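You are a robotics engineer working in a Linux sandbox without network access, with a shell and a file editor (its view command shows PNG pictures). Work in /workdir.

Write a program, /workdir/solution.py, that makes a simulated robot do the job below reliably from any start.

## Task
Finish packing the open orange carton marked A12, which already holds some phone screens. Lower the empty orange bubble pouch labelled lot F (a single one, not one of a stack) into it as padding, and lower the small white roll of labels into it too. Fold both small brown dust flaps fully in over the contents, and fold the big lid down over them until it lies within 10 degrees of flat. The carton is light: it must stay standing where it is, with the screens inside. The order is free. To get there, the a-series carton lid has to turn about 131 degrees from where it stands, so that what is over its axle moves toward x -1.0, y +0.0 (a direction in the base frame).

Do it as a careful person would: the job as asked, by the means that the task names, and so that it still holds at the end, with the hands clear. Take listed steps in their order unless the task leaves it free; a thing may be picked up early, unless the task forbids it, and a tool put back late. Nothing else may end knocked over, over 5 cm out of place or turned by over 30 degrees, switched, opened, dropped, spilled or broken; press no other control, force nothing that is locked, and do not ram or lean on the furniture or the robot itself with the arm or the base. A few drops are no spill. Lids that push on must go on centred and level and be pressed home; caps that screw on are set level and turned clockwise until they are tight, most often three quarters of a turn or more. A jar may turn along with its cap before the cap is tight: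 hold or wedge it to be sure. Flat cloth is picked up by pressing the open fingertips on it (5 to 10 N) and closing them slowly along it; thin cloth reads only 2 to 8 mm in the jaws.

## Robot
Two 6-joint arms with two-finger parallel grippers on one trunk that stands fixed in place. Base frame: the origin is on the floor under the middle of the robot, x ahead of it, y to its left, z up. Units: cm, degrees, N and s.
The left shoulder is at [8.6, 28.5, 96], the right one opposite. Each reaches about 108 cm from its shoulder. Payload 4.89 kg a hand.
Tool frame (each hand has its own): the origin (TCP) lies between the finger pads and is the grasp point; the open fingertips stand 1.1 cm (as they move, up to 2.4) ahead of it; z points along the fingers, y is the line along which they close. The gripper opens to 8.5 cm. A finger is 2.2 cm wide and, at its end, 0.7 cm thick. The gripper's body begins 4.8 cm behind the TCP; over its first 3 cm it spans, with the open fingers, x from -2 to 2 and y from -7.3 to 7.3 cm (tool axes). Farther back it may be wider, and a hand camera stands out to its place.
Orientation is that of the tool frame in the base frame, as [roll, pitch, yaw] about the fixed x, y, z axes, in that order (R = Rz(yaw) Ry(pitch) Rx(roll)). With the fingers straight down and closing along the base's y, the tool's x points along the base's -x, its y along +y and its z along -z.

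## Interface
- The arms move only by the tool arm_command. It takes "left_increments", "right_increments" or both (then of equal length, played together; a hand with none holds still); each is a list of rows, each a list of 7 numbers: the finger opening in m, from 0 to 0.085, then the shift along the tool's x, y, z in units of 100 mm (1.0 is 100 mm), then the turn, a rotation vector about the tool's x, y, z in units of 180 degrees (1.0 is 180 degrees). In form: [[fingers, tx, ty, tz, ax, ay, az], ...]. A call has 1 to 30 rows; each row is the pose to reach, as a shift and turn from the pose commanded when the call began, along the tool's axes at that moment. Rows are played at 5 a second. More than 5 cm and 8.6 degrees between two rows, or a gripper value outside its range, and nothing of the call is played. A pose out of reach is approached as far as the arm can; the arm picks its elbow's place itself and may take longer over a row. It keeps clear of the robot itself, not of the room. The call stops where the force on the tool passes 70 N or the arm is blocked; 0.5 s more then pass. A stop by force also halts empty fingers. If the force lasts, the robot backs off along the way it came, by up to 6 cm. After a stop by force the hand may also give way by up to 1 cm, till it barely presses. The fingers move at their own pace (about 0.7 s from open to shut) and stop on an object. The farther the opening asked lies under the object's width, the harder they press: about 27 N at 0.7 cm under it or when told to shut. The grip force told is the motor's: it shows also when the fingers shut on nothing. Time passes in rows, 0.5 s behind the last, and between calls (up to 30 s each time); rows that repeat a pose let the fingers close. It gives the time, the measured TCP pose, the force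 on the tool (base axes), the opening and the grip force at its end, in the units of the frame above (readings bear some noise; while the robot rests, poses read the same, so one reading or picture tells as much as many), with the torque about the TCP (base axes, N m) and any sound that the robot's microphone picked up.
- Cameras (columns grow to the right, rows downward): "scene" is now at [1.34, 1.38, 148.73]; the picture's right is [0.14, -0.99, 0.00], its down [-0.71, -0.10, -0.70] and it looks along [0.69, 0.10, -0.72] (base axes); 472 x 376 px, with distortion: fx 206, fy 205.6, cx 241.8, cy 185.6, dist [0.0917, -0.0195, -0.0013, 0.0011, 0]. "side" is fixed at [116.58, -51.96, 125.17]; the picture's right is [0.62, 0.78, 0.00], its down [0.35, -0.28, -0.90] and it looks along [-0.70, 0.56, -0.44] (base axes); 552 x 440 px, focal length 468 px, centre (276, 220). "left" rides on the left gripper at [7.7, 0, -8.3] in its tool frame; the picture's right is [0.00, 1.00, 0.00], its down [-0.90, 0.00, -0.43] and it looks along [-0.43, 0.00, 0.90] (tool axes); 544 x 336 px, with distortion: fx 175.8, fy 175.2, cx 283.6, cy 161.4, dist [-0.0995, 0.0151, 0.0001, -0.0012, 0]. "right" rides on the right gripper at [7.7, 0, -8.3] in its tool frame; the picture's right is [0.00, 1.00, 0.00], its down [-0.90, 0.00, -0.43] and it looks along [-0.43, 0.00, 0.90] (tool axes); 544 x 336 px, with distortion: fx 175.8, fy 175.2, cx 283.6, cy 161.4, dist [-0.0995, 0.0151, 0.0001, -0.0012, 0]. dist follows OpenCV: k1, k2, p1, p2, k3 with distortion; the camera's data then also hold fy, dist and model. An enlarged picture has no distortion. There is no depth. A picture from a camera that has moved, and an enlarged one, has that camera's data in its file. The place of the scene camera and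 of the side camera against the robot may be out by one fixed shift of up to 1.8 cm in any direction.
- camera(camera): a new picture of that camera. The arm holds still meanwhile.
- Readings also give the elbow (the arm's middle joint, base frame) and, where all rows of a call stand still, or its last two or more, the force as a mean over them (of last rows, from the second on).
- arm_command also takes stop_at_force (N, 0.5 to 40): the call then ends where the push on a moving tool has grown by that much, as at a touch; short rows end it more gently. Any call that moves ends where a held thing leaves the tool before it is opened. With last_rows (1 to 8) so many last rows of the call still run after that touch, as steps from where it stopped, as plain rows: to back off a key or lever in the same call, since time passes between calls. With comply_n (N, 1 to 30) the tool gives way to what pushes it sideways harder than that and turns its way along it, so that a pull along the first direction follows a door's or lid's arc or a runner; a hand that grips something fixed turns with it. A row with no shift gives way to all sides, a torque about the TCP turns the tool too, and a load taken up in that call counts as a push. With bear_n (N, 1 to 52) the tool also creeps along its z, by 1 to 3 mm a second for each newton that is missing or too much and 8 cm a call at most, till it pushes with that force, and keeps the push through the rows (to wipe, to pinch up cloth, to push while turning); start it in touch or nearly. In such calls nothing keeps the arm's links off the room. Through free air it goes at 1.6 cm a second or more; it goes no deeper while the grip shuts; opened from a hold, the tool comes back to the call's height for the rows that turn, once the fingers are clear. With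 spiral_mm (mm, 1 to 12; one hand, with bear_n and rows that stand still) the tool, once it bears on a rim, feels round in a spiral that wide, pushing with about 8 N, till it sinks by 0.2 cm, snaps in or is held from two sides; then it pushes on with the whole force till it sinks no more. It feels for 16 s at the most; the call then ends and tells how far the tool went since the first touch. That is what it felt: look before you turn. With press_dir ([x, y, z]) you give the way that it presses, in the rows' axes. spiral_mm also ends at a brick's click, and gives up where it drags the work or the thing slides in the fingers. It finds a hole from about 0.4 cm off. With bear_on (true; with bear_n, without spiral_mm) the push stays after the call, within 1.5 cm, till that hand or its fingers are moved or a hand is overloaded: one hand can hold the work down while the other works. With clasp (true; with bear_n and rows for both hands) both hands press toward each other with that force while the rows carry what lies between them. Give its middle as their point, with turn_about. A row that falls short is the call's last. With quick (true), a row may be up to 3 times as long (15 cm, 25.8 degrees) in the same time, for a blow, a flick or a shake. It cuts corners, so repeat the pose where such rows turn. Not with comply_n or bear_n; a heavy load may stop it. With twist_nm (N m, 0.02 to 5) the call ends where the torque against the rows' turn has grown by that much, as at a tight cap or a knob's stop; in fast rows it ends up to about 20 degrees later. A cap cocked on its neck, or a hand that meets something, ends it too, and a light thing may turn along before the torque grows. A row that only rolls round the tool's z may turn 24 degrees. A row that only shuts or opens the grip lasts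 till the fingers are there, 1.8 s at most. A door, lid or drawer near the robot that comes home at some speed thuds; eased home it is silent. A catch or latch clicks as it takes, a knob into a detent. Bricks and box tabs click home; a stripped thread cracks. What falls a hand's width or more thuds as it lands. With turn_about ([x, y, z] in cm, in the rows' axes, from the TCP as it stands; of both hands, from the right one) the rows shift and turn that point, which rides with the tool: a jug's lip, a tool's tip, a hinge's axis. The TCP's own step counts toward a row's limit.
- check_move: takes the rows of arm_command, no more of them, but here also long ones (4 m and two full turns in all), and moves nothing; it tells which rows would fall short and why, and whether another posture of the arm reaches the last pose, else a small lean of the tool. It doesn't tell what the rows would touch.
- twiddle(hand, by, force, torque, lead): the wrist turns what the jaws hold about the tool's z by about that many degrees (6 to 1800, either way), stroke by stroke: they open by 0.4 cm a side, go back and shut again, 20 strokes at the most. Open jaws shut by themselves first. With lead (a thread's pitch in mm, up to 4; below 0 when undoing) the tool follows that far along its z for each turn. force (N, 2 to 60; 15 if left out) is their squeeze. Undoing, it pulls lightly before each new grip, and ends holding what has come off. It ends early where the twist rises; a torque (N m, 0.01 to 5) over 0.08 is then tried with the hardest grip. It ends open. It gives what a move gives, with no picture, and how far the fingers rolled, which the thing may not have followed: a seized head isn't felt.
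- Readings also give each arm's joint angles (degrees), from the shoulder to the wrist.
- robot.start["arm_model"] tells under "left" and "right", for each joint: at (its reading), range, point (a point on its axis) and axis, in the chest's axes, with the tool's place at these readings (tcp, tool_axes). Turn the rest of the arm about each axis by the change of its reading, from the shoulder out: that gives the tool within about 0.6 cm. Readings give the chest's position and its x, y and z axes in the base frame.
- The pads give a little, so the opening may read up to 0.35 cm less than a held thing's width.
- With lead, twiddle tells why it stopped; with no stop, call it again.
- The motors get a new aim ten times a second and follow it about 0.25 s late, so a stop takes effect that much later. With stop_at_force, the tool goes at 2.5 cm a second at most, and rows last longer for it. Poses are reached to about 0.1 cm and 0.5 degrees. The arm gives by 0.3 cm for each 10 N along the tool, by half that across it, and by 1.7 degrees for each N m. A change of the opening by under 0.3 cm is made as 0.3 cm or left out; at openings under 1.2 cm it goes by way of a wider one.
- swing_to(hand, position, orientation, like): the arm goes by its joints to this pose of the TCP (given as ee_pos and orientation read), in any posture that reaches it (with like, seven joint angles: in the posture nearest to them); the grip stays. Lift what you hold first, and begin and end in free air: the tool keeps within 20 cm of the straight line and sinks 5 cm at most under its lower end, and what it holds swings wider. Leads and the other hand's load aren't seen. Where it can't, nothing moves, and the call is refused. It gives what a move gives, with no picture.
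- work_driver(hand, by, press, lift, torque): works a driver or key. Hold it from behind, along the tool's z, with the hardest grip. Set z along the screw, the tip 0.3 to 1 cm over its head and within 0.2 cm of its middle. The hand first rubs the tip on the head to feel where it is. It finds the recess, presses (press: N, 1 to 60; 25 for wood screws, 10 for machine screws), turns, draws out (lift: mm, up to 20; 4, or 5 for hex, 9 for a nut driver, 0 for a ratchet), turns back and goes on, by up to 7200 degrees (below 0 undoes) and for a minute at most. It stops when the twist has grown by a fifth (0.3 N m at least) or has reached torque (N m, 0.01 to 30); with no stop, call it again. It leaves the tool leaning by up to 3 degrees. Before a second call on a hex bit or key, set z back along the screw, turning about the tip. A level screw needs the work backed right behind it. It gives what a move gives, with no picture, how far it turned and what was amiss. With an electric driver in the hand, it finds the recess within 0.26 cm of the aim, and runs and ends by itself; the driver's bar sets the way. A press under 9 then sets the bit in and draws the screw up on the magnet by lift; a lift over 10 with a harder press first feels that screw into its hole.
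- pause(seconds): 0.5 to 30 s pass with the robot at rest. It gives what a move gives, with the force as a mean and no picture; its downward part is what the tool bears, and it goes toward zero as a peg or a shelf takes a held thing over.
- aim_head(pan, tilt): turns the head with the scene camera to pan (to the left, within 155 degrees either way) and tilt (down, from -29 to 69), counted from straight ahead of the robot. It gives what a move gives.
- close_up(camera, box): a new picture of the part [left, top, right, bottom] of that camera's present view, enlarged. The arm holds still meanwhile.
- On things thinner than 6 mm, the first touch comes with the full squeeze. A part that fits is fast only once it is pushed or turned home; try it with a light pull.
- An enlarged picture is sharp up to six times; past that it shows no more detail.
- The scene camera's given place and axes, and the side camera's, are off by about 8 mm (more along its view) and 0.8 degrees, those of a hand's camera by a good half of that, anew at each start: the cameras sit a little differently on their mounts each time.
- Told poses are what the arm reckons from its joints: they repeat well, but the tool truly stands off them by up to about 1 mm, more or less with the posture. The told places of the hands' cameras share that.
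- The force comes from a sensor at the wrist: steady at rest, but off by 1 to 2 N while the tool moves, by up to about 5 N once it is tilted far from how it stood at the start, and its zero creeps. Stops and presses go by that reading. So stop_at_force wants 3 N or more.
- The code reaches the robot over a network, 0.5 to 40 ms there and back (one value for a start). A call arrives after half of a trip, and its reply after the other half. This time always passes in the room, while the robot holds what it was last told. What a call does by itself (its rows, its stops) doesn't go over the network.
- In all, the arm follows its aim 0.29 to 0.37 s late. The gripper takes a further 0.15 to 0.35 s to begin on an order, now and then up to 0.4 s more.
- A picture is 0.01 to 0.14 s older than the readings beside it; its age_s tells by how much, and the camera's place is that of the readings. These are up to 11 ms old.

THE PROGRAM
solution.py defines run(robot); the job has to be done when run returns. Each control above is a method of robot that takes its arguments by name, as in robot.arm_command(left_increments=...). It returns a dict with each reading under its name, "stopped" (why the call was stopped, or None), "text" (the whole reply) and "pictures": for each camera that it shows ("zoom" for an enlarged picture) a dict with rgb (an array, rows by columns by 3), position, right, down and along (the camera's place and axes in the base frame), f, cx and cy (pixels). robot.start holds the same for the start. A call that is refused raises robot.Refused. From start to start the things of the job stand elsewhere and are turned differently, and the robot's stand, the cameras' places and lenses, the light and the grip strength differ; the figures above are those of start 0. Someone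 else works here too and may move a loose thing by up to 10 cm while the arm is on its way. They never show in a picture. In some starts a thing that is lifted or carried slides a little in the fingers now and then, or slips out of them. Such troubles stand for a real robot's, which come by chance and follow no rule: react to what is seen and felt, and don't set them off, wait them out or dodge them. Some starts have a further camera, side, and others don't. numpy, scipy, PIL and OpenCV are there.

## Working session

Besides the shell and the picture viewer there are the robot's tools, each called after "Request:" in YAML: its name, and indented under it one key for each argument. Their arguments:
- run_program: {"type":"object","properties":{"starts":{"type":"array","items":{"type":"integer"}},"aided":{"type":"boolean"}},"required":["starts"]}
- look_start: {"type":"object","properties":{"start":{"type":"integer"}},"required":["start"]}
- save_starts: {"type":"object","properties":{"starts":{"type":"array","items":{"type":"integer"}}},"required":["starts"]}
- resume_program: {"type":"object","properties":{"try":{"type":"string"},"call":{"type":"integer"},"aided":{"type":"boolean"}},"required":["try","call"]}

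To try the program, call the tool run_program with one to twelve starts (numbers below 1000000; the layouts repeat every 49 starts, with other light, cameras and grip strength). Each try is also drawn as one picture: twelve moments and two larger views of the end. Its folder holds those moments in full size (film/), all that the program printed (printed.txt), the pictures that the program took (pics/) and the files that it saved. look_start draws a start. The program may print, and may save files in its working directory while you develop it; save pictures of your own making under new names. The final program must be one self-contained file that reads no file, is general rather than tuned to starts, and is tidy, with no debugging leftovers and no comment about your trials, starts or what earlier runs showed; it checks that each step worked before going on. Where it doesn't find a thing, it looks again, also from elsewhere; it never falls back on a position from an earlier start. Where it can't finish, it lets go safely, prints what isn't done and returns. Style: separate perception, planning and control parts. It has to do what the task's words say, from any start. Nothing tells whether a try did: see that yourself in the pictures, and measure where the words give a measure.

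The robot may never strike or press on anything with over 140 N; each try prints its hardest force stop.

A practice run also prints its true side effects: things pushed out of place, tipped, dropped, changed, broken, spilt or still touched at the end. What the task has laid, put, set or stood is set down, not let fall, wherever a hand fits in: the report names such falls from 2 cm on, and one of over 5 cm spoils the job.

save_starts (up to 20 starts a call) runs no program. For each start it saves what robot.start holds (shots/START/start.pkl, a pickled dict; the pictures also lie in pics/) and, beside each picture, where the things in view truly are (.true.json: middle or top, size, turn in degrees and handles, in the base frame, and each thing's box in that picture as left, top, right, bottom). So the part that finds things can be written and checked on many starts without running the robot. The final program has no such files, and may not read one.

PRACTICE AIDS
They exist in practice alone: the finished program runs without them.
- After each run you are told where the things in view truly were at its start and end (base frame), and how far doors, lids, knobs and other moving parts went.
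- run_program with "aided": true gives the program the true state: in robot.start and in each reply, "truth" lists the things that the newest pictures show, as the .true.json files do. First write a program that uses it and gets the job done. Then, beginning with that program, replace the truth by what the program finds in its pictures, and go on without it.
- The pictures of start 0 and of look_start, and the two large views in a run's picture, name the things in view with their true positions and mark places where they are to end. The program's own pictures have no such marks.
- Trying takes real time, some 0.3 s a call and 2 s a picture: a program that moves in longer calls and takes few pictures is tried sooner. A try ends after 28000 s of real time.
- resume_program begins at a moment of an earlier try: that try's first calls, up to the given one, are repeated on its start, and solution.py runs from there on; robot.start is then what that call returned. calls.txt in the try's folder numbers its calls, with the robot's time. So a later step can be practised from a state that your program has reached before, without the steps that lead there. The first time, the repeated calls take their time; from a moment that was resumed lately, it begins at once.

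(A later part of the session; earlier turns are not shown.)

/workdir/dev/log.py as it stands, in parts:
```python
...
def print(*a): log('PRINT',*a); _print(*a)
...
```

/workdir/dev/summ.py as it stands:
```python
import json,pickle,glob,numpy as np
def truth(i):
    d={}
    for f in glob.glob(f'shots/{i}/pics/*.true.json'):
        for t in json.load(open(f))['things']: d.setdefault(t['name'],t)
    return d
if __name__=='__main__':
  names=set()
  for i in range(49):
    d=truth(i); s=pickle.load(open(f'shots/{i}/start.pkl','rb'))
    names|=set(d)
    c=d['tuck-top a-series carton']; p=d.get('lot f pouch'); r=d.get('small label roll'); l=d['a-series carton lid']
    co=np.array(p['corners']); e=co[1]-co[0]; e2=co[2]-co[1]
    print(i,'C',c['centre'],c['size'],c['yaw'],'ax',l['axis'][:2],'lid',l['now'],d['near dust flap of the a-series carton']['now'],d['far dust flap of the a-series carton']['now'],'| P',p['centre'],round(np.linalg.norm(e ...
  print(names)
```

Request:
run_program:
  starts: [2993,5025]
  aided: true

```text
start 2993: the program ran to its end; ended at 295 s after 151 calls; force stops 0; side effects: none; picture: runs/025_start2993/film.png
truly, at the start (base frame, cm): lot f pouch middle [88.9, -25.5, 75.4]; tuck-top a-series carton middle [80.0, 5.0, 80.1], turned 0.0 degrees; small label roll middle [68.4, 1.1, 76.8], turned 172.0 degrees; near dust flap of the a-series carton middle [79.9, -6.3, 86.7], turned to 142.1 degrees (shut 0.0, open 150.0); far dust flap of the a-series carton middle [79.9, 16.3, 86.7], turned to 142.1 degrees (shut 0.0, open 150.0); a-series carton lid middle [88.7, 5.0, 88.9], turned to 135.4 degrees (shut 0.0, open 175.0); lamp head middle [85.1, -37.5, 128.8], turned to -72.0 degrees (shut 0.0,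 open -72.0)
truly, at the end (base frame, cm): lot f pouch middle [80.0, 4.8, 81.1]; tuck-top a-series carton middle [80.0, 5.0, 80.1], turned 0.0 degrees; near dust flap of the a-series carton middle [79.9, -2.4, 85.2], turned to -5.0 degrees (shut 0.0, open 150.0); far dust flap of the a-series carton middle [79.9, 12.3, 85.2], turned to -5.0 degrees (shut 0.0, open 150.0); a-series carton lid middle [80.2, 5.0, 85.9], turned to 4.1 degrees (shut 0.0, open 175.0)
truly, parts that move: near dust flap of the a-series carton turns from 0 (shut) to 150 (open) degrees: 142.1 at the start, -5 to 142.2 on the way, -5 at the end; far dust flap of the a-series carton turns from 0 (shut) to 150 (open) degrees: 142.1 at the start, -5 to 142.3 on the way, -5 at the end; a-series carton lid turns from 0 (shut) to 175 (open) degrees: 135.4 at the start, 2.4 to 136.2 on the way, 4.1 at the end; lamp head turns from 0 (shut) to -72 (open) degrees: -72 at the start, -72 to -72 on the way, -72 at the end; a-series carton tuck flap turns from 4 (shut) to 90 (open) degrees: 18 at the start, 17.9 to 33 on the way, 22.9 at the end; chair seat turns from 0 (shut) to 90 (open) degrees: 0 at the start, 0 to 0 on the way, 0 at the end; tester switch turns from -12 (shut) to 12 (open) degrees: -12 at the start, -12 to -12 on the way, -12 at the end; test key slides from 0 (shut) to 2 (open) mm: -0 at the start, -0 to -0 on the way, -0 at the end
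The carton is packed and shut.

start 5025: the program ran to its end; ended at 252 s after 151 calls; force stops 0; side effects: none; picture: runs/025_start5025/film.png
truly, at the start (base frame, cm): lot f pouch middle [83.9, -20.5, 75.4]; tuck-top a-series carton middle [75.0, 10.0, 80.1], turned 0.0 degrees; small label roll middle [68.6, -10.7, 76.8], turned 108.0 degrees; near dust flap of the a-series carton middle [74.9, -1.3, 86.7], turned to 142.1 degrees (shut 0.0, open 150.0); far dust flap of the a-series carton middle [74.9, 21.3, 86.7], turned to 142.1 degrees (shut 0.0, open 150.0); a-series carton lid middle [83.7, 10.0, 88.9], turned to 135.4 degrees (shut 0.0, open 175.0); a-series carton tuck flap middle [86.6, 10.0, 93.3], turned to 18.0 degrees (shut 4.0, open 90.0)
truly, at the end (base frame, cm): tuck-top a-series carton middle [75.0, 10.0, 80.1], turned 0.0 degrees; near dust flap of the a-series carton middle [74.9, 2.7, 85.2], turned to -5.0 degrees (shut 0.0, open 150.0); a-series carton lid middle [75.2, 10.0, 85.9], turned to 4.1 degrees (shut 0.0, open 175.0)
truly, parts that move: near dust flap of the a-series carton turns from 0 (shut) to 150 (open) degrees: 142.1 at the start, -5 to 142.2 on the way, -5 at the end; far dust flap of the a-series carton turns from 0 (shut) to 150 (open) degrees: 142.1 at the start, -5 to 142.3 on the way, -5 at the end; a-series carton lid turns from 0 (shut) to 175 (open) degrees: 135.4 at the start, 2.4 to 136.2 on the way, 4.1 at the end; a-series carton tuck flap turns from 4 (shut) to 90 (open) degrees: 18 at the start, 17.9 to 33.7 on the way, 23 at the end; lamp switch turns from -12 (shut) to 12 (open) degrees: 12 at the start, 12 to 12 on the way, 12 at the end; lamp head turns from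 0 (shut) to -72 (open) degrees: -72 at the start, -72 to -72 on the way, -72 at the end; chair seat turns from 0 (shut) to 90 (open) degrees: 0 at the start, 0 to 0 on the way, 0 at the end; left cable hatch turns from -1 (shut) to 100 (open) degrees: -0.6 at the start, -0.6 to -0.6 on the way, -0.6 at the end
The carton is packed and shut.
```

```bash
cd /workdir && cat > solution.py <<'E'
import numpy as np
def run(robot):
    s=robot.start
    print([ (k,s[k]) for k in s if k.endswith(('ee_pos','orientation','width','elbow'))])
    for cam in ('side','scene','left'):
        try: r=robot.camera(camera=cam)
        except robot.Refused: continue
        for t in r.get('truth') or []:
            if 'pouch' in t['name']: print(cam,{k:t[k] for k in t if k in('centre','top_z','size','corners','tilt')})
            if 'carton lid' in t['name']: print(cam,'lid',t['now'])
E
cat runs/025_start2993/log.txt | cut -c1-230 | grep -A32 "plan pouch" | head -60
```

```text
[38 104s] plan pouch slide right 1.2 [ 88.11 -25.46  78.16] -30/40/0 [-9.  6.]
[39 117s]   trace right [ 88.21 -25.41  88.13] -30/40/0 R[80.2, 5.1, 78.2] P[88.9, -25.5, 75.4] top75.8 C[80.0, 5.0, 80.1] yaw0.0 [142.1, 142.1, 135.4]
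[41 117s] pouch right [ 88.63 -25.79] 74.3 [ 0.88 18.26] ERR [-0.27 -0.29] -0.7
[42 120s]   trace right [ 88.21 -25.38  88.13] -30/40/0 R[80.2, 5.1, 78.2] P[88.9, -25.5, 75.4] top75.8 C[80.0, 5.0, 80.1] yaw0.0 [142.1, 142.1, 135.4]
[43 127s]   trace right [ 88.11 -25.54  77.81] -30/40/-0 R[80.2, 5.1, 78.2] P[89.0, -25.2, 75.4] top75.9 C[80.0, 5.0, 80.1] yaw0.0 [142.1, 142.1, 135.4]
[43 127s]  feel right True [ 88.11 -25.54  77.81] goal [ 88.16 -25.52  76.96] F [-0.4  0.6  5.5] w 4.08
[44 127s] has_moved pouch False [0.54 0.35] ERR [-0.37 -0.59] -1.3
[45 132s]   trace right [ 79.15 -19.53  77.79] -30/40/-0 R[80.2, 5.1, 78.2] P[79.9, -19.4, 75.4] top75.8 C[80.0, 5.0, 80.1] yaw0.0 [142.1, 142.1, 135.4]
[45 132s]  bear right [ 79.15 -19.53  77.79] [0.6 1.  2.6] 4.47
[46 133s]   trace right [ 79.15 -19.51  81.68] -30/40/-0 R[80.2, 5.1, 78.2] P[79.9, -19.4, 75.4] top75.8 C[80.0, 5.0, 80.1] yaw0.0 [142.1, 142.1, 135.4]
[46 133s] plan pouch left 0.7 [ 80.1  -19.92  77.69] -16/20/0 > [80.09  4.73 83.53] -0/20/0
[47 140s]   trace right [ 32.86 -56.94 109.84] -0/0/0 R[80.2, 5.1, 78.2] P[79.9, -19.4, 75.4] top75.8 C[80.0, 5.0, 80.1] yaw0.0 [142.1, 142.1, 135.4]
[49 149s]   trace left [ 78.51 -19.49  92.52] -16/20/0 R[80.2, 5.1, 78.2] P[79.9, -19.4, 75.4] top75.8 C[80.0, 5.0, 80.1] yaw0.0 [142.1, 142.1, 135.4]
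[50 150s]   trace left [ 80.09 -19.9   87.67] -16/20/0 R[80.2, 5.1, 78.2] P[79.9, -19.4, 75.4] top75.8 C[80.0, 5.0, 80.1] yaw0.0 [142.1, 142.1, 135.4]
[51 152s]   trace left [ 80.09 -19.9   87.62] -16/20/-0 R[80.2, 5.1, 78.2] P[79.9, -19.4, 75.4] top75.8 C[80.0, 5.0, 80.1] yaw0.0 [142.1, 142.1, 135.4]
[53 152s] pouch left [ 79.65 -19.59] 76.0 [ 0.92 18.28] ERR [-0.25 -0.19] -0.0
[54 156s]   trace left [ 80.09 -19.9   87.62] -16/20/-0 R[80.2, 5.1, 78.2] P[79.9, -19.4, 75.4] top75.8 C[80.0, 5.0, 80.1] yaw0.0 [142.1, 142.1, 135.4]
[55 162s]   trace left [ 80.12 -19.75  77.27] -14/20/0 R[80.2, 5.1, 78.2] P[79.9, -19.4, 75.4] top75.9 C[80.0, 5.0, 80.1] yaw0.0 [142.1, 142.1, 135.4]
[55 162s]  feel left True [ 80.12 -19.75  77.27] goal [ 80.12 -19.71  76.49] F [ 0.8 -0.1  1.2] w 7.05
[56 162s] has_moved pouch False [0.7  0.49] ERR [-0.25 -0.19] -0.0
[57 169s]   trace left [ 79.87 -19.68  78.13] -14/20/-0 R[80.2, 5.1, 78.2] P[79.9, -19.6, 75.9] top78.5 C[80.0, 5.0, 80.1] yaw0.0 [142.1, 142.1, 135.4]
[57 169s]  bear left [ 79.87 -19.68  78.13] [ 0.5 -0.4  6.8] 0.93
[58 170s]   trace left [ 79.87 -19.68  78.13] -14/20/-0 R[80.2, 5.1, 78.2] P[79.9, -19.6, 75.9] top78.5 C[80.0, 5.0, 80.1] yaw0.0 [142.1, 142.1, 135.4]
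[58 170s]  fingers left 0 -> 0.93 [ 0.2 -0.3  6.7]
[59 173s]   trace left [ 80.12 -19.72  87.22] -14/20/0 R[80.2, 5.1, 78.2] P[80.2, -19.5, 83.7] top87.6 C[80.0, 5.0, 80.1] yaw0.0 [142.1, 142.1, 135.4]
[60 177s]   trace left [ 82.94 -11.68  97.59] 6/77/-65 R[80.2, 5.1, 78.2] P[85.5, -13.8, 96.2] top100.4 C[80.0, 5.0, 80.1] yaw0.0 [142.1, 142.1, 135.4]
[61 180s]   trace left [ 78.51  10.76 105.37] 88/-36/-37 R[80.2, 5.1, 78.2] P[79.6, 8.0, 103.3] top108.0 C[80.0, 5.0, 80.1] yaw0.0 [142.1, 142.1, 135.4]
[62 184s]   trace left [80.22  4.76 95.46] 0/20/-0 R[80.2, 5.1, 78.2] P[80.3, 5.1, 91.8] top95.7 C[80.0, 5.0, 80.1] yaw0.0 [142.1, 142.1, 135.4]
[63 190s]   trace left [80.11  4.77 83.22] -0/20/-0 R[80.2, 5.1, 78.2] P[80.1, 4.8, 80.9] top83.6 C[80.0, 5.0, 80.1] yaw0.0 [142.1, 142.1, 135.6]
[63 190s]  feel left True [80.11  4.77 83.22] goal [80.09  4.73 82.53] F [-0.1  0.3  2.1] w 0.87
[64 193s]   trace left [80.1   4.77 83.13] -0/20/-0 P[80.0, 4.8, 81.0] top83.6 C[80.0, 5.0, 80.1] yaw0.0 [142.2, 142.2, 135.6]
[65 196s]   trace left [80.08  4.72 95.61] -0/20/-0 P[80.0, 4.8, 81.1] top83.6 C[80.0, 5.0, 80.1] yaw0.0 [142.2, 142.2, 135.7]
[66 198s]   trace left [ 81.43   4.64 102.38] 0/1/0 P[80.0, 4.8, 81.1] top83.6 C[80.0, 5.0, 80.1] yaw0.0 [142.2, 142.2, 135.7]
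[67 199s]   trace left [ 81.47   4.63 102.37] 0/1/0 P[80.0, 4.8, 81.1] top83.6 C[80.0, 5.0, 80.1] yaw0.0 [142.2, 142.2, 135.7]
[69 199s] angle 2 142.0 [0.91 0.91]
[69 199s] angle 0 None [0.49 0.32]
[69 199s] angle 1 None [0.34 0.34]
[69 199s] angle 2 140.0 [0.95 0.42]
[69 199s] angle 0 148.0 [0.98 0.46]
[69 199s] angle 1 150.0 [0.99 0.52]
[69 199s] angle 2 136.0 [0.68 0.68]
[69 199s] angle 0 None [0.3 0.3]
[69 199s] angle 1 130.0 [0.61 0.36]
```

Request:
resume_program:
  try: "024_start2993"
  call: 60
  aided: true

```text
start 2993: the program ran to its end; ended at 176 s after 3 calls; force stops 0; side effects: pouch single is still touched; picture: runs/026_start2993/film.png
truly, at the start (base frame, cm): lot f pouch middle [88.9, -25.5, 75.4]; tuck-top a-series carton middle [80.0, 5.0, 80.1], turned 0.0 degrees; small label roll middle [68.4, 1.1, 76.8], turned 172.0 degrees; near dust flap of the a-series carton middle [79.9, -6.3, 86.7], turned to 142.1 degrees (shut 0.0, open 150.0); far dust flap of the a-series carton middle [79.9, 16.3, 86.7], turned to 142.1 degrees (shut 0.0, open 150.0); a-series carton lid middle [88.7, 5.0, 88.9], turned to 135.4 degrees (shut 0.0, open 175.0); lamp head middle [85.1, -37.5, 128.8], turned to -72.0 degrees (shut 0.0, open -72.0)
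truly, at the end (base frame, cm): lot f pouch middle [77.6, -18.9, 99.9]; tuck-top a-series carton middle [80.0, 5.0, 80.1], turned 0.0 degrees; small label roll middle [80.2, 5.0, 78.2], turned 132.0 degrees; near dust flap of the a-series carton middle [79.9, -6.3, 86.7], turned to 142.1 degrees (shut 0.0, open 150.0); far dust flap of the a-series carton middle [79.9, 16.3, 86.7], turned to 142.1 degrees (shut 0.0, open 150.0); a-series carton lid middle [88.7, 5.0, 88.9], turned to 135.5 degrees (shut 0.0, open 175.0); a-series carton tuck flap middle [91.6, 5.0, 93.3], turned to 18.0 degrees (shut 4.0, open 90.0); lamp switch middle [81.1, -37.5, 129.3], turned to 12.0 degrees (shut -12.0, open 12.0); bubble pouch middle [106.0, -8.8, 82.1]; lamp head middle [85.1, -37.5, 128.8], turned to -72.0 degrees (shut 0.0, open -72.0); bubble pouch middle [106.3, -8.7, 81.2]; rubber band middle [100.0, -27.7, 75.2], turned -55.0 degrees; bubble pouch middle [106.2, -8.5, 80.3]; bubble pouch middle [105.9, -8.6, 79.5]; bubble pouch middle [106.2, -8.1, 78.7]; bubble pouch middle [105.9, -8.4, 77.9]
truly, parts that move: near dust flap of the a-series carton turns from 0 (shut) to 150 (open) degrees: 142.1 at the start, 142.1 to 142.1 on the way, 142.1 at the end; far dust flap of the a-series carton turns from 0 (shut) to 150 (open) degrees: 142.1 at the start, 142.1 to 142.1 on the way, 142.1 at the end; a-series carton lid turns from 0 (shut) to 175 (open) degrees: 135.4 at the start, 135.4 to 135.5 on the way, 135.5 at the end; lamp head turns from 0 (shut) to -72 (open) degrees: -72 at the start, -72 to -72 on the way, -72 at the end; a-series carton tuck flap turns from 4 (shut) to 90 (open) degrees: 18 at the start, 18 to 18 on the way, 18 at the end; chair seat turns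 from 0 (shut) to 90 (open) degrees: 0 at the start, 0 to 0 on the way, 0 at the end; left cable hatch turns from -1 (shut) to 100 (open) degrees: -0.6 at the start, -0.6 to -0.6 on the way, -0.6 at the end; lamp switch turns from -12 (shut) to 12 (open) degrees: 12 at the start, 12 to 12 on the way, 12 at the end
, -3.5, 79.5], [96.8, -4.2, 79.6], [97.2, -13.6, 79.5]], 'top_z': 79.9}
side {'centre': [106.2, -8.1, 78.7], 'corners': [[115.7, -12.3, 78.7], [115.2, -2.9, 78.7], [97.0, -3.9, 78.7], [97.5, -13.3, 78.7]], 'top_z': 79.0}
side {'centre': [105.9, -8.4, 77.9], 'corners': [[115.5, -12.4, 77.8], [114.8, -3.0, 77.9], [96.7, -4.3, 77.9], [97.4, -13.7, 77.9]], 'top_z': 78.2}
side {'centre': [105.8, -8.0, 77.0], 'corners': [[115.5, -11.8, 77.0], [114.6, -2.4, 77.1], [96.5, -4.1, 77.1], [97.4, -13.5, 77.0]], 'top_z': 77.4}
scene {'centre': [77.6, -18.9, 99.9], 'corners': [[83.5, -21.0, 102.9], [76.3, -13.7, 99.1], [75.6, -14.7, 98.8], [73.4, -24.4, 100.7]], 'top_z': 105.8}
scene lid 135.5
scene {'centre': [106.0, -8.8, 82.1], 'corners': [[115.4, -13.2, 82.0], [115.1, -3.8, 82.1], [96.9, -4.4, 82.2], [97.3, -13.8, 82.1]], 'top_z': 82.5}
scene {'centre': [106.3, -8.7, 81.2], 'corners': [[115.7, -13.0, 81.1], [115.3, -3.6, 81.2], [97.1, -4.4, 81.3], [97.6, -13.8, 81.2]], 'top_z': 81.6}
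scene {'centre': [106.2, -8.5, 80.3], 'corners': [[115.7, -12.9, 80.3], [115.4, -3.5, 80.3], [97.2, -4.1, 80.4], [97.5, -13.5, 80.4]], 'top_z': 80.7}
scene {'centre': [105.9, -8.6, 79.5], 'corners': [[115.4, -12.9, 79.4], [115.0, -3.5, 79.5], [96.8, -4.2, 79.6], [97.2, -13.6, 79.5]], 'top_z': 79.9}
scene {'centre': [106.2, -8.1, 78.7], 'corners': [[115.7, -12.3, 78.7], [115.2, -2.9, 78.7], [97.0, -3.9, 78.7], [97.5, -13.3, 78.7]], 'top_z': 79.0}
scene {'centre': [105.9, -8.4, 77.9], 'corners': [[115.5, -12.4, 77.8], [114.8, -3.0, 77.9], [96.7, -4.3, 77.9], [97.4, -13.7, 77.9]], 'top_z': 78.2}
left {'centre': [77.6, -18.9, 99.9], 'corners': [[83.5, -21.0, 102.9], [76.3, -13.7, 99.1], [75.6, -14.7, 98.8], [73.4, -24.4, 100.7]], 'top_z': 105.8}
left lid 135.5
left {'centre': [106.0, -8.8, 82.1], 'corners': [[115.4, -13.2, 82.0], [115.1, -3.8, 82.1], [96.9, -4.4, 82.2], [97.3, -13.8, 82.1]], 'top_z': 82.5}
left {'centre': [106.3, -8.7, 81.2], 'corners': [[115.7, -13.0, 81.1], [115.3, -3.6, 81.2], [97.1, -4.4, 81.3], [97.6, -13.8, 81.2]], 'top_z': 81.6}
left {'centre': [106.2, -8.5, 80.3], 'corners': [[115.7, -12.9, 80.3], [115.4, -3.5, 80.3], [97.2, -4.1, 80.4], [97.5, -13.5, 80.4]], 'top_z': 80.7}
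left {'centre': [105.9, -8.6, 79.5], 'corners': [[115.4, -12.9, 79.4], [115.0, -3.5, 79.5], [96.8, -4.2, 79.6], [97.2, -13.6, 79.5]], 'top_z': 79.9}
left {'centre': [106.2, -8.1, 78.7], 'corners': [[115.7, -12.3, 78.7], [115.2, -2.9, 78.7], [97.0, -3.9, 78.7], [97.5, -13.3, 78.7]], 'top_z': 79.0}
```

```bash
cd /workdir && head -c 700 runs/026_start2993/printed.txt; cat > solution.py <<'E'
import numpy as np
def run(robot):
    s=robot.start
    print([ (k,s[k]) for k in s if k.startswith('left') and k.endswith(('ee_pos','orientation','width','elbow'))])
    for cam in ('side','scene'):
        try: r=robot.close_up(camera=cam,box=[100,60,400,300]) if cam=='side' else robot.camera(camera=cam)
        except robot.Refused: continue
        for t in r.get('truth') or []:
            if 'lot f pouch' in t['name']: print(cam,{k:t[k] for k in t if k in('centre','top_z','size','corners','tilt')})
            if 'carton lid' in t['name']: print(cam,'lid',t['now'])
E
```

```text
[('left_ee_pos', [76.66, -15.8, 101.26]), ('left_orientation', [-172.7, -49.7, -74.4]), ('left_width', 0.84), ('left_elbow', [33.7, 29.58, 125.81]), ('right_ee_pos', [33.05, -57.14, 109.93]), ('right_orientation', [179.9, 0.1, -179.9]), ('right_width', 4.53), ('right_elbow', [-5.59, -24.21, 132.78])]
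side {'centre': [77.6, -18.9, 99.9], 'corners': [[83.5, -21.0, 102.9], [76.3, -13.7, 99.0], [75.6, -14.7, 98.8], [73.4, -24.4, 100.6]], 'top_z': 105.8}
side lid 135.5
side {'centre': [106.0, -8.8, 82.1], 'corners': [[115.4, -13.2, 82.0], [115.1, -3.8, 82.1], [96.9, -4.4, 82.2], [97.3, -13.8, 82.1]], 'top_z': 82.5}
side {'centre': [106.3, -8.7, 81.2], 'corners': [[115.7, -13.0, 81.1], [115.3, -3.
```

Request:
resume_program:
  try: "024_start2993"
  call: 61
  aided: true

```text
start 2993: the program ran to its end; ended at 180 s after 2 calls; force stops 0; side effects: pouch single is still touched; picture: runs/027_start2993/film.png
truly, at the start (base frame, cm): lot f pouch middle [88.9, -25.5, 75.4]; tuck-top a-series carton middle [80.0, 5.0, 80.1], turned 0.0 degrees; small label roll middle [68.4, 1.1, 76.8], turned 172.0 degrees; near dust flap of the a-series carton middle [79.9, -6.3, 86.7], turned to 142.1 degrees (shut 0.0, open 150.0); far dust flap of the a-series carton middle [79.9, 16.3, 86.7], turned to 142.1 degrees (shut 0.0, open 150.0); a-series carton lid middle [88.7, 5.0, 88.9], turned to 135.4 degrees (shut 0.0, open 175.0); lamp head middle [85.1, -37.5, 128.8], turned to -72.0 degrees (shut 0.0, open -72.0)
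truly, at the end (base frame, cm): lot f pouch middle [82.9, 4.4, 94.8]; tuck-top a-series carton middle [80.0, 5.0, 80.1], turned 0.0 degrees; small label roll middle [80.2, 5.0, 78.2], turned 132.0 degrees; near dust flap of the a-series carton middle [79.9, -6.3, 86.7], turned to 142.1 degrees (shut 0.0, open 150.0); far dust flap of the a-series carton middle [79.9, 16.3, 86.7], turned to 142.1 degrees (shut 0.0, open 150.0); a-series carton lid middle [88.7, 5.0, 88.9], turned to 135.5 degrees (shut 0.0, open 175.0); a-series carton tuck flap middle [91.6, 5.0, 93.3], turned to 18.0 degrees (shut 4.0, open 90.0); microfibre cloth middle [94.4, 18.7, 75.1], its own corners [[87.5, 25.2, 75.1], [88.1, 12.4, 75.2], [100.9, 12.4, 75.1], [100.3, 25.2, 75.3]], 100% lying open; bubble pouch middle [106.0, -8.8, 82.1]; bubble pouch middle [106.3, -8.7, 81.2]; bubble pouch middle [106.2, -8.5, 80.3]; bubble pouch middle [105.9, -8.6, 79.5]; bubble pouch middle [106.2, -8.1, 78.7]; bubble pouch middle [105.9, -8.4, 77.9]; bubble pouch middle [105.8, -8.0, 77.0]; bubble pouch middle [105.9, -7.8, 76.2]
truly, parts that move: near dust flap of the a-series carton turns from 0 (shut) to 150 (open) degrees: 142.1 at the start, 142.1 to 142.1 on the way, 142.1 at the end; far dust flap of the a-series carton turns from 0 (shut) to 150 (open) degrees: 142.1 at the start, 142.1 to 142.1 on the way, 142.1 at the end; a-series carton lid turns from 0 (shut) to 175 (open) degrees: 135.4 at the start, 135.4 to 135.5 on the way, 135.5 at the end; lamp head turns from 0 (shut) to -72 (open) degrees: -72 at the start, -72 to -72 on the way, -72 at the end; a-series carton tuck flap turns from 4 (shut) to 90 (open) degrees: 18 at the start, 18 to 18 on the way, 18 at the end; lamp switch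 turns from -12 (shut) to 12 (open) degrees: 12 at the start, 12 to 12 on the way, 12 at the end
[('left_ee_pos', [82.68, 5.21, 98.21]), ('left_orientation', [-159.9, 14.9, -150.2]), ('left_width', 0.87), ('left_elbow', [32.2, 33.98, 128.51])]
side {'centre': [83.0, 4.5, 94.8], 'corners': [[88.8, 2.6, 92.8], [87.9, 8.0, 92.3], [77.7, 3.9, 96.6], [81.3, -2.2, 93.4]], 'top_z': 99.2}
side lid 135.5
scene {'centre': [82.9, 4.4, 94.8], 'corners': [[88.8, 2.6, 92.8], [87.9, 8.0, 92.3], [77.7, 3.9, 96.6], [81.3, -2.2, 93.4]], 'top_z': 99.2}
scene lid 135.5
```

Request:
resume_program:
  try: "024_start2993"
  call: 63
  aided: true

```text
start 2993: the program ran to its end; ended at 188 s after 2 calls; force stops 0; side effects: pouch single is still touched; picture: runs/028_start2993/film.png
truly, at the start (base frame, cm): lot f pouch middle [88.9, -25.5, 75.4]; tuck-top a-series carton middle [80.0, 5.0, 80.1], turned 0.0 degrees; small label roll middle [68.4, 1.1, 76.8], turned 172.0 degrees; near dust flap of the a-series carton middle [79.9, -6.3, 86.7], turned to 142.1 degrees (shut 0.0, open 150.0); far dust flap of the a-series carton middle [79.9, 16.3, 86.7], turned to 142.1 degrees (shut 0.0, open 150.0); a-series carton lid middle [88.7, 5.0, 88.9], turned to 135.4 degrees (shut 0.0, open 175.0); lamp head middle [85.1, -37.5, 128.8], turned to -72.0 degrees (shut 0.0, open -72.0)
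truly, at the end (base frame, cm): lot f pouch middle [80.1, 4.9, 81.1]; tuck-top a-series carton middle [80.0, 5.0, 80.1], turned 0.0 degrees; small label roll middle [80.3, 4.7, 78.2], turned 120.0 degrees; near dust flap of the a-series carton middle [79.9, -6.3, 86.7], turned to 142.1 degrees (shut 0.0, open 150.0); far dust flap of the a-series carton middle [79.9, 16.3, 86.7], turned to 142.1 degrees (shut 0.0, open 150.0); a-series carton lid middle [89.5, 5.0, 87.8], turned to 151.1 degrees (shut 0.0, open 175.0); a-series carton tuck flap middle [93.5, 5.0, 91.3], turned to 18.0 degrees (shut 4.0, open 90.0); microfibre cloth middle [94.4, 18.7, 75.1], its own corners [[87.5, 25.2, 75.1], [88.1, 12.4, 75.2], [100.9, 12.4, 75.1], [100.3, 25.2, 75.3]], 100% lying open; bubble pouch middle [106.0, -8.8, 82.1]; bubble pouch middle [105.9, -8.6, 79.5]; bubble pouch middle [105.8, -8.0, 77.0]; bubble pouch middle [106.2, -8.1, 78.7]; bubble pouch middle [106.2, -8.5, 80.3]; bubble pouch middle [105.9, -8.4, 77.9]; bubble pouch middle [106.3, -8.7, 81.2]; bubble pouch middle [105.9, -7.8, 76.2]
truly, parts that move: near dust flap of the a-series carton turns from 0 (shut) to 150 (open) degrees: 142.1 at the start, 142.1 to 142.1 on the way, 142.1 at the end; far dust flap of the a-series carton turns from 0 (shut) to 150 (open) degrees: 142.1 at the start, 142.1 to 142.1 on the way, 142.1 at the end; a-series carton lid turns from 0 (shut) to 175 (open) degrees: 135.4 at the start, 135.4 to 151.1 on the way, 151.1 at the end; lamp head turns from 0 (shut) to -72 (open) degrees: -72 at the start, -72 to -72 on the way, -72 at the end; a-series carton tuck flap turns from 4 (shut) to 90 (open) degrees: 18 at the start, 18 to 18 on the way, 18 at the end; lamp switch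 turns from -12 (shut) to 12 (open) degrees: 12 at the start, 12 to 12 on the way, 12 at the end
[('left_ee_pos', [80.1, 4.68, 83.25]), ('left_orientation', [180.0, 20.0, 179.8]), ('left_width', 0.87), ('left_elbow', [36.0, 30.68, 123.91])]
side {'centre': [80.1, 4.9, 81.1], 'corners': [[84.8, -0.3, 80.1], [84.6, 8.3, 82.6], [77.3, 11.5, 80.3], [75.7, -0.8, 79.4]], 'top_z': 84.3}
side lid 151.1
scene {'centre': [80.1, 4.9, 81.1], 'corners': [[84.8, -0.3, 80.1], [84.6, 8.3, 82.6], [77.3, 11.5, 80.3], [75.7, -0.8, 79.4]], 'top_z': 84.4}
scene lid 151.1
```

Request:
resume_program:
  try: "024_start2993"
  call: 62
  aided: true

```text
start 2993: the program ran to its end; ended at 182 s after 2 calls; force stops 0; side effects: pouch single is still touched; picture: runs/029_start2993/film.png
truly, at the start (base frame, cm): lot f pouch middle [88.9, -25.5, 75.4]; tuck-top a-series carton middle [80.0, 5.0, 80.1], turned 0.0 degrees; small label roll middle [68.4, 1.1, 76.8], turned 172.0 degrees; near dust flap of the a-series carton middle [79.9, -6.3, 86.7], turned to 142.1 degrees (shut 0.0, open 150.0); far dust flap of the a-series carton middle [79.9, 16.3, 86.7], turned to 142.1 degrees (shut 0.0, open 150.0); a-series carton lid middle [88.7, 5.0, 88.9], turned to 135.4 degrees (shut 0.0, open 175.0); lamp head middle [85.1, -37.5, 128.8], turned to -72.0 degrees (shut 0.0, open -72.0)
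truly, at the end (base frame, cm): lot f pouch middle [80.3, 5.0, 92.0]; tuck-top a-series carton middle [80.0, 5.0, 80.1], turned 0.0 degrees; small label roll middle [80.2, 5.0, 78.2], turned 132.0 degrees; near dust flap of the a-series carton middle [79.9, -6.3, 86.7], turned to 142.1 degrees (shut 0.0, open 150.0); far dust flap of the a-series carton middle [79.9, 16.3, 86.7], turned to 142.1 degrees (shut 0.0, open 150.0); a-series carton lid middle [88.7, 5.0, 88.9], turned to 135.5 degrees (shut 0.0, open 175.0); a-series carton tuck flap middle [91.6, 5.0, 93.3], turned to 18.0 degrees (shut 4.0, open 90.0); microfibre cloth middle [94.4, 18.7, 75.1], its own corners [[87.5, 25.2, 75.1], [88.1, 12.4, 75.2], [100.9, 12.4, 75.1], [100.3, 25.2, 75.3]], 100% lying open; bubble pouch middle [106.0, -8.8, 82.1]; bubble pouch middle [106.3, -8.7, 81.2]; bubble pouch middle [106.2, -8.5, 80.3]; bubble pouch middle [105.9, -8.6, 79.5]; bubble pouch middle [106.2, -8.1, 78.7]; bubble pouch middle [105.9, -8.4, 77.9]; bubble pouch middle [105.8, -8.0, 77.0]; bubble pouch middle [105.9, -7.8, 76.2]
truly, parts that move: near dust flap of the a-series carton turns from 0 (shut) to 150 (open) degrees: 142.1 at the start, 142.1 to 142.1 on the way, 142.1 at the end; far dust flap of the a-series carton turns from 0 (shut) to 150 (open) degrees: 142.1 at the start, 142.1 to 142.1 on the way, 142.1 at the end; a-series carton lid turns from 0 (shut) to 175 (open) degrees: 135.4 at the start, 135.4 to 135.5 on the way, 135.5 at the end; lamp head turns from 0 (shut) to -72 (open) degrees: -72 at the start, -72 to -72 on the way, -72 at the end; a-series carton tuck flap turns from 4 (shut) to 90 (open) degrees: 18 at the start, 18 to 18 on the way, 18 at the end; lamp switch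 turns from -12 (shut) to 12 (open) degrees: 12 at the start, 12 to 12 on the way, 12 at the end
[('left_ee_pos', [80.1, 4.64, 95.51]), ('left_orientation', [180.0, 20.0, 179.8]), ('left_width', 0.87), ('left_elbow', [32.2, 32.08, 128.01])]
side {'centre': [80.3, 5.0, 92.0], 'corners': [[86.5, 6.8, 90.4], [78.2, 10.8, 89.1], [76.2, 0.5, 88.5], [85.1, 1.8, 89.1]], 'top_z': 96.6}
side lid 135.5
scene {'centre': [80.3, 5.0, 92.0], 'corners': [[86.5, 6.8, 90.4], [78.2, 10.8, 89.0], [76.2, 0.5, 88.5], [85.1, 1.8, 89.1]], 'top_z': 96.6}
scene lid 135.5
```

```bash
cd /workdir && cp dev/final_v1.py solution.py && cat dev/sim.py && head -30 dev/data.py
```

```text
"""kinematic stand-in: python3 dev/sim.py move_prob reps layouts..."""
import sys,pickle,time,glob; sys.path.insert(0,'dev')
exec(''.join(open(f).read() for f in sorted(glob.glob('src/*.py'))))
from summ import truth
np.set_printoptions(precision=1,suppress=True,linewidth=200)
_b=open('dev/base.py').read(); exec(_b[_b.index('def tl'):_b.index('def why')])
class S: pass
def noise(s): return np.r_[S.rng.normal(size=2)*s,0]
class MountCheck:
    def __init__(s,*a): s.error=np.zeros(3)
def play(h,poses,openings=None,**o):
    if o.get('stop_at_force') and np.allclose(poses[-1].p[:2],h.pose.p[:2],atol=.3) and o['stop_at_force']<5: poses=poses[:max(1,len(poses)-3)]; stop='force'
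    else: stop=None
    P=np.array([q.p for q in poses]); R=np.array([q.R for q in poses]); links,slack=h.arm.links(P,R)
    g=gap_to_balls(np.concatenate([links,placed(np.vstack([body_balls(h.opening),h.load]),P,R)],1),S.fix).min(); S.gap=min(S.gap,g); S.slack=min(S.slack,slack.min())
    if 'bear_n' in o and openings is None:
        for th in(ROLL,POUCH):
            if th==S.cur: S.T[th]=replace(S.T[th],middle=S.T[th].middle+(poses[-1].p-h.pose.p)*[1,1,0])
    if len(h.load): S.off=min(S.off,(P[:,0]-S.edge).min())
    S.t+=len(poses)*.2+.5; h.pose=poses[-1]
    if openings: h.opening=openings[-1]
    h.width=7.9 if abs(h.opening-7.1)<.01 else 0.9 if h.opening==0 and S.cur==POUCH else h.opening
    return stop
Hand.play=play
def view(h,around=None): S.near=around is not None and np.ptp(around[:,0])<40; return None
Hand.view=view
def find_lamp(v): return Item(S.lamp+S.lerr)
def has_moved(*a): return False
def find_carton(v,g=None,**k):
    C=S.T['carton']; return Carton(C.middle+noise(.12 if g else .35),C.yaw+S.rng.normal()*.3,tuple(a+S.rng.normal()*3 if k not in S.packed else 0. for k,a in enumerate(C.angles)))
def free(th,item):
    o=footprint(th,item); others=[S.T['carton'].footprint()]+[footprint(n,S.T[n]) for n in(ROLL,POUCH) if n!=th and n not in S.packed]+[rectangle(S.lamp+[42.2,48.3,0],0,14,20),rectangle(S.lamp+[25.2,0,0],75,19,10)]
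    return o[:,0].min()>S.edge and all(cv2.pointPolygonTest(np.float32(q[:,:2]),p[:2].tolist(),True)<-1 for q in others for p in list(o)+[item.middle])
def finder(th):
    def f(v,area,pl=()):
        if S.near and S.move==th:
            S.move=None
            for _ in range(100):
                d=heading(S.rng.uniform(0,360))*S.rng.uniform(4,10); it=replace(S.T[th],middle=S.T[th].middle+d)
                if free(th,it): S.T[th]=it; S.o.append(f'MOVED{d[:2]}'); break
        t=S.T[th]; return Item(t.middle+noise(.12 if S.near else .3),t.yaw+S.rng.normal()*.3)
    return f
find_roll=finder(ROLL); find_pouch=find_creased_pouch=finder(POUCH)
def is_packed(v,c,t): S.packed.add(t); S.cur=None; return True
def panel_angle(v,c,i): return 0
_pp=plan_packing
def plan_packing(w,th,**k): r=_pp(w,th,**k); S.cur=th; S.o.append(desc(r)); S.w=w; return r
_pf=plan_fold
def plan_fold(w,i,**k): S.cur=None; f=_pf(w,i,**k); S.packed|={i} if f else set(); S.o.append('F:None' if f is None else f"F{f.arm.name[0]}{f.cost:.0f}"); return f
_print=print
def print(s): S.o.append('!'+s.split(': ')[-1][:40] if 'packed and' not in s else 'OK'); S.bad|=s.startswith('Not done'); S.set+=s.startswith('Setb')
def trial(i,seed,pm):
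    S.rng=np.random.default_rng([i,seed]); d=truth(i); c=d['tuck-top a-series carton']; P=np.r_[d['lot f pouch']['centre'][:2],75]
    S.T={'carton':Carton(np.r_[c['centre'][:2],75],c['yaw'],(142.,142.,135.4)),ROLL:Item(np.r_[d['small label roll']['centre'][:2],75]),POUCH:Item(P,75.)}
    S.lamp=P+[58.8-83.9,-51.3+20.5,0]; S.fix=fixture_balls(Item(S.lamp)); S.lerr=noise(.6)+LB; S.edge=S.lamp[0]+.7
    S.o=[]; S.gap=S.slack=S.off=99; S.t=0; S.bad=False; S.set=0; S.cur=None; S.packed=set(); S.move=S.rng.choice([ROLL,POUCH]) if S.rng.random()<pm else None
    class Rb: start=pickle.load(open(f'shots/{i}/start.pkl','rb')); Refused=KeyError
    t0=time.time(); run(Rb)
    import itertools as I
    return f"{i}/{seed} {'FAIL' if S.bad else 'set' if S.set else 'ok'} gap{S.gap:.1f} sl{S.slack:.1f} off{S.off:.0f} t{S.t:.0f} cpu{time.time()-t0:.0f} L{S.lerr[:2]} "+' '.join(k for k,_ in I.groupby(S.o))
LB=np.array([-.3,0,0])
if __name__=='__main__':
    pm=float(sys.argv[1]); a,b=map(int,sys.argv[2].split('-'))
    for i in map(int,sys.argv[3:]) if sys.argv[3:] else range(49):
        for seed in range(a,b+1): _print(trial(i,seed,pm),flush=True)
import sys,pickle,glob,time,os; sys.path.insert(0,'dev')
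exec(open('src/10_model.py').read()+open('src/20_perception.py').read())
from show import load
from mont import mont
from summ import truth as shot_truth
np.set_printoptions(precision=2,suppress=True,linewidth=170)
_l=open('dev/log.py').read(); exec(_l[_l.index('def true_carton'):_l.index('def brief')])
def files(tag,runs='*'): return sorted(glob.glob(f'runs/{runs}/v*_{tag}.pkl'))
def short(f): return f.split('/')[1].replace('_start','/')+'/'+os.path.basename(f)[1:3]
def hand_balls(d):
    p,R=d['pose']; b=np.vstack([finger_balls(d['width']),body_balls(d['width'])]); return np.c_[b[:,:3]@R.T+p,b[:,3]]
CAL=pickle.load(open('dev/cal.pkl','rb')) if os.path.exists('dev/cal.pkl') else {}
def start_of(f): return int(f.split('_start')[1].split('/')[0])
def getview(f):
    d=load(f); e=d['error'] if np.any(d['error']) else CAL.get((start_of(f),d['hand']),np.zeros(3))
    return d,View(d['pic'],d['pose'][1]@e,hand_balls(d))
def draw(d,v,segs,col=(255,255,0),im=None):
    im=np.ascontiguousarray(d['pic']['rgb'][:,:,::-1]) if im is None else im
    for a,b in segs:
        q=v.project(np.linspace(a,b,8)); cv2.polylines(im,[np.int32(q*16)],False,col,1,cv2.LINE_AA,4)
    return im
```

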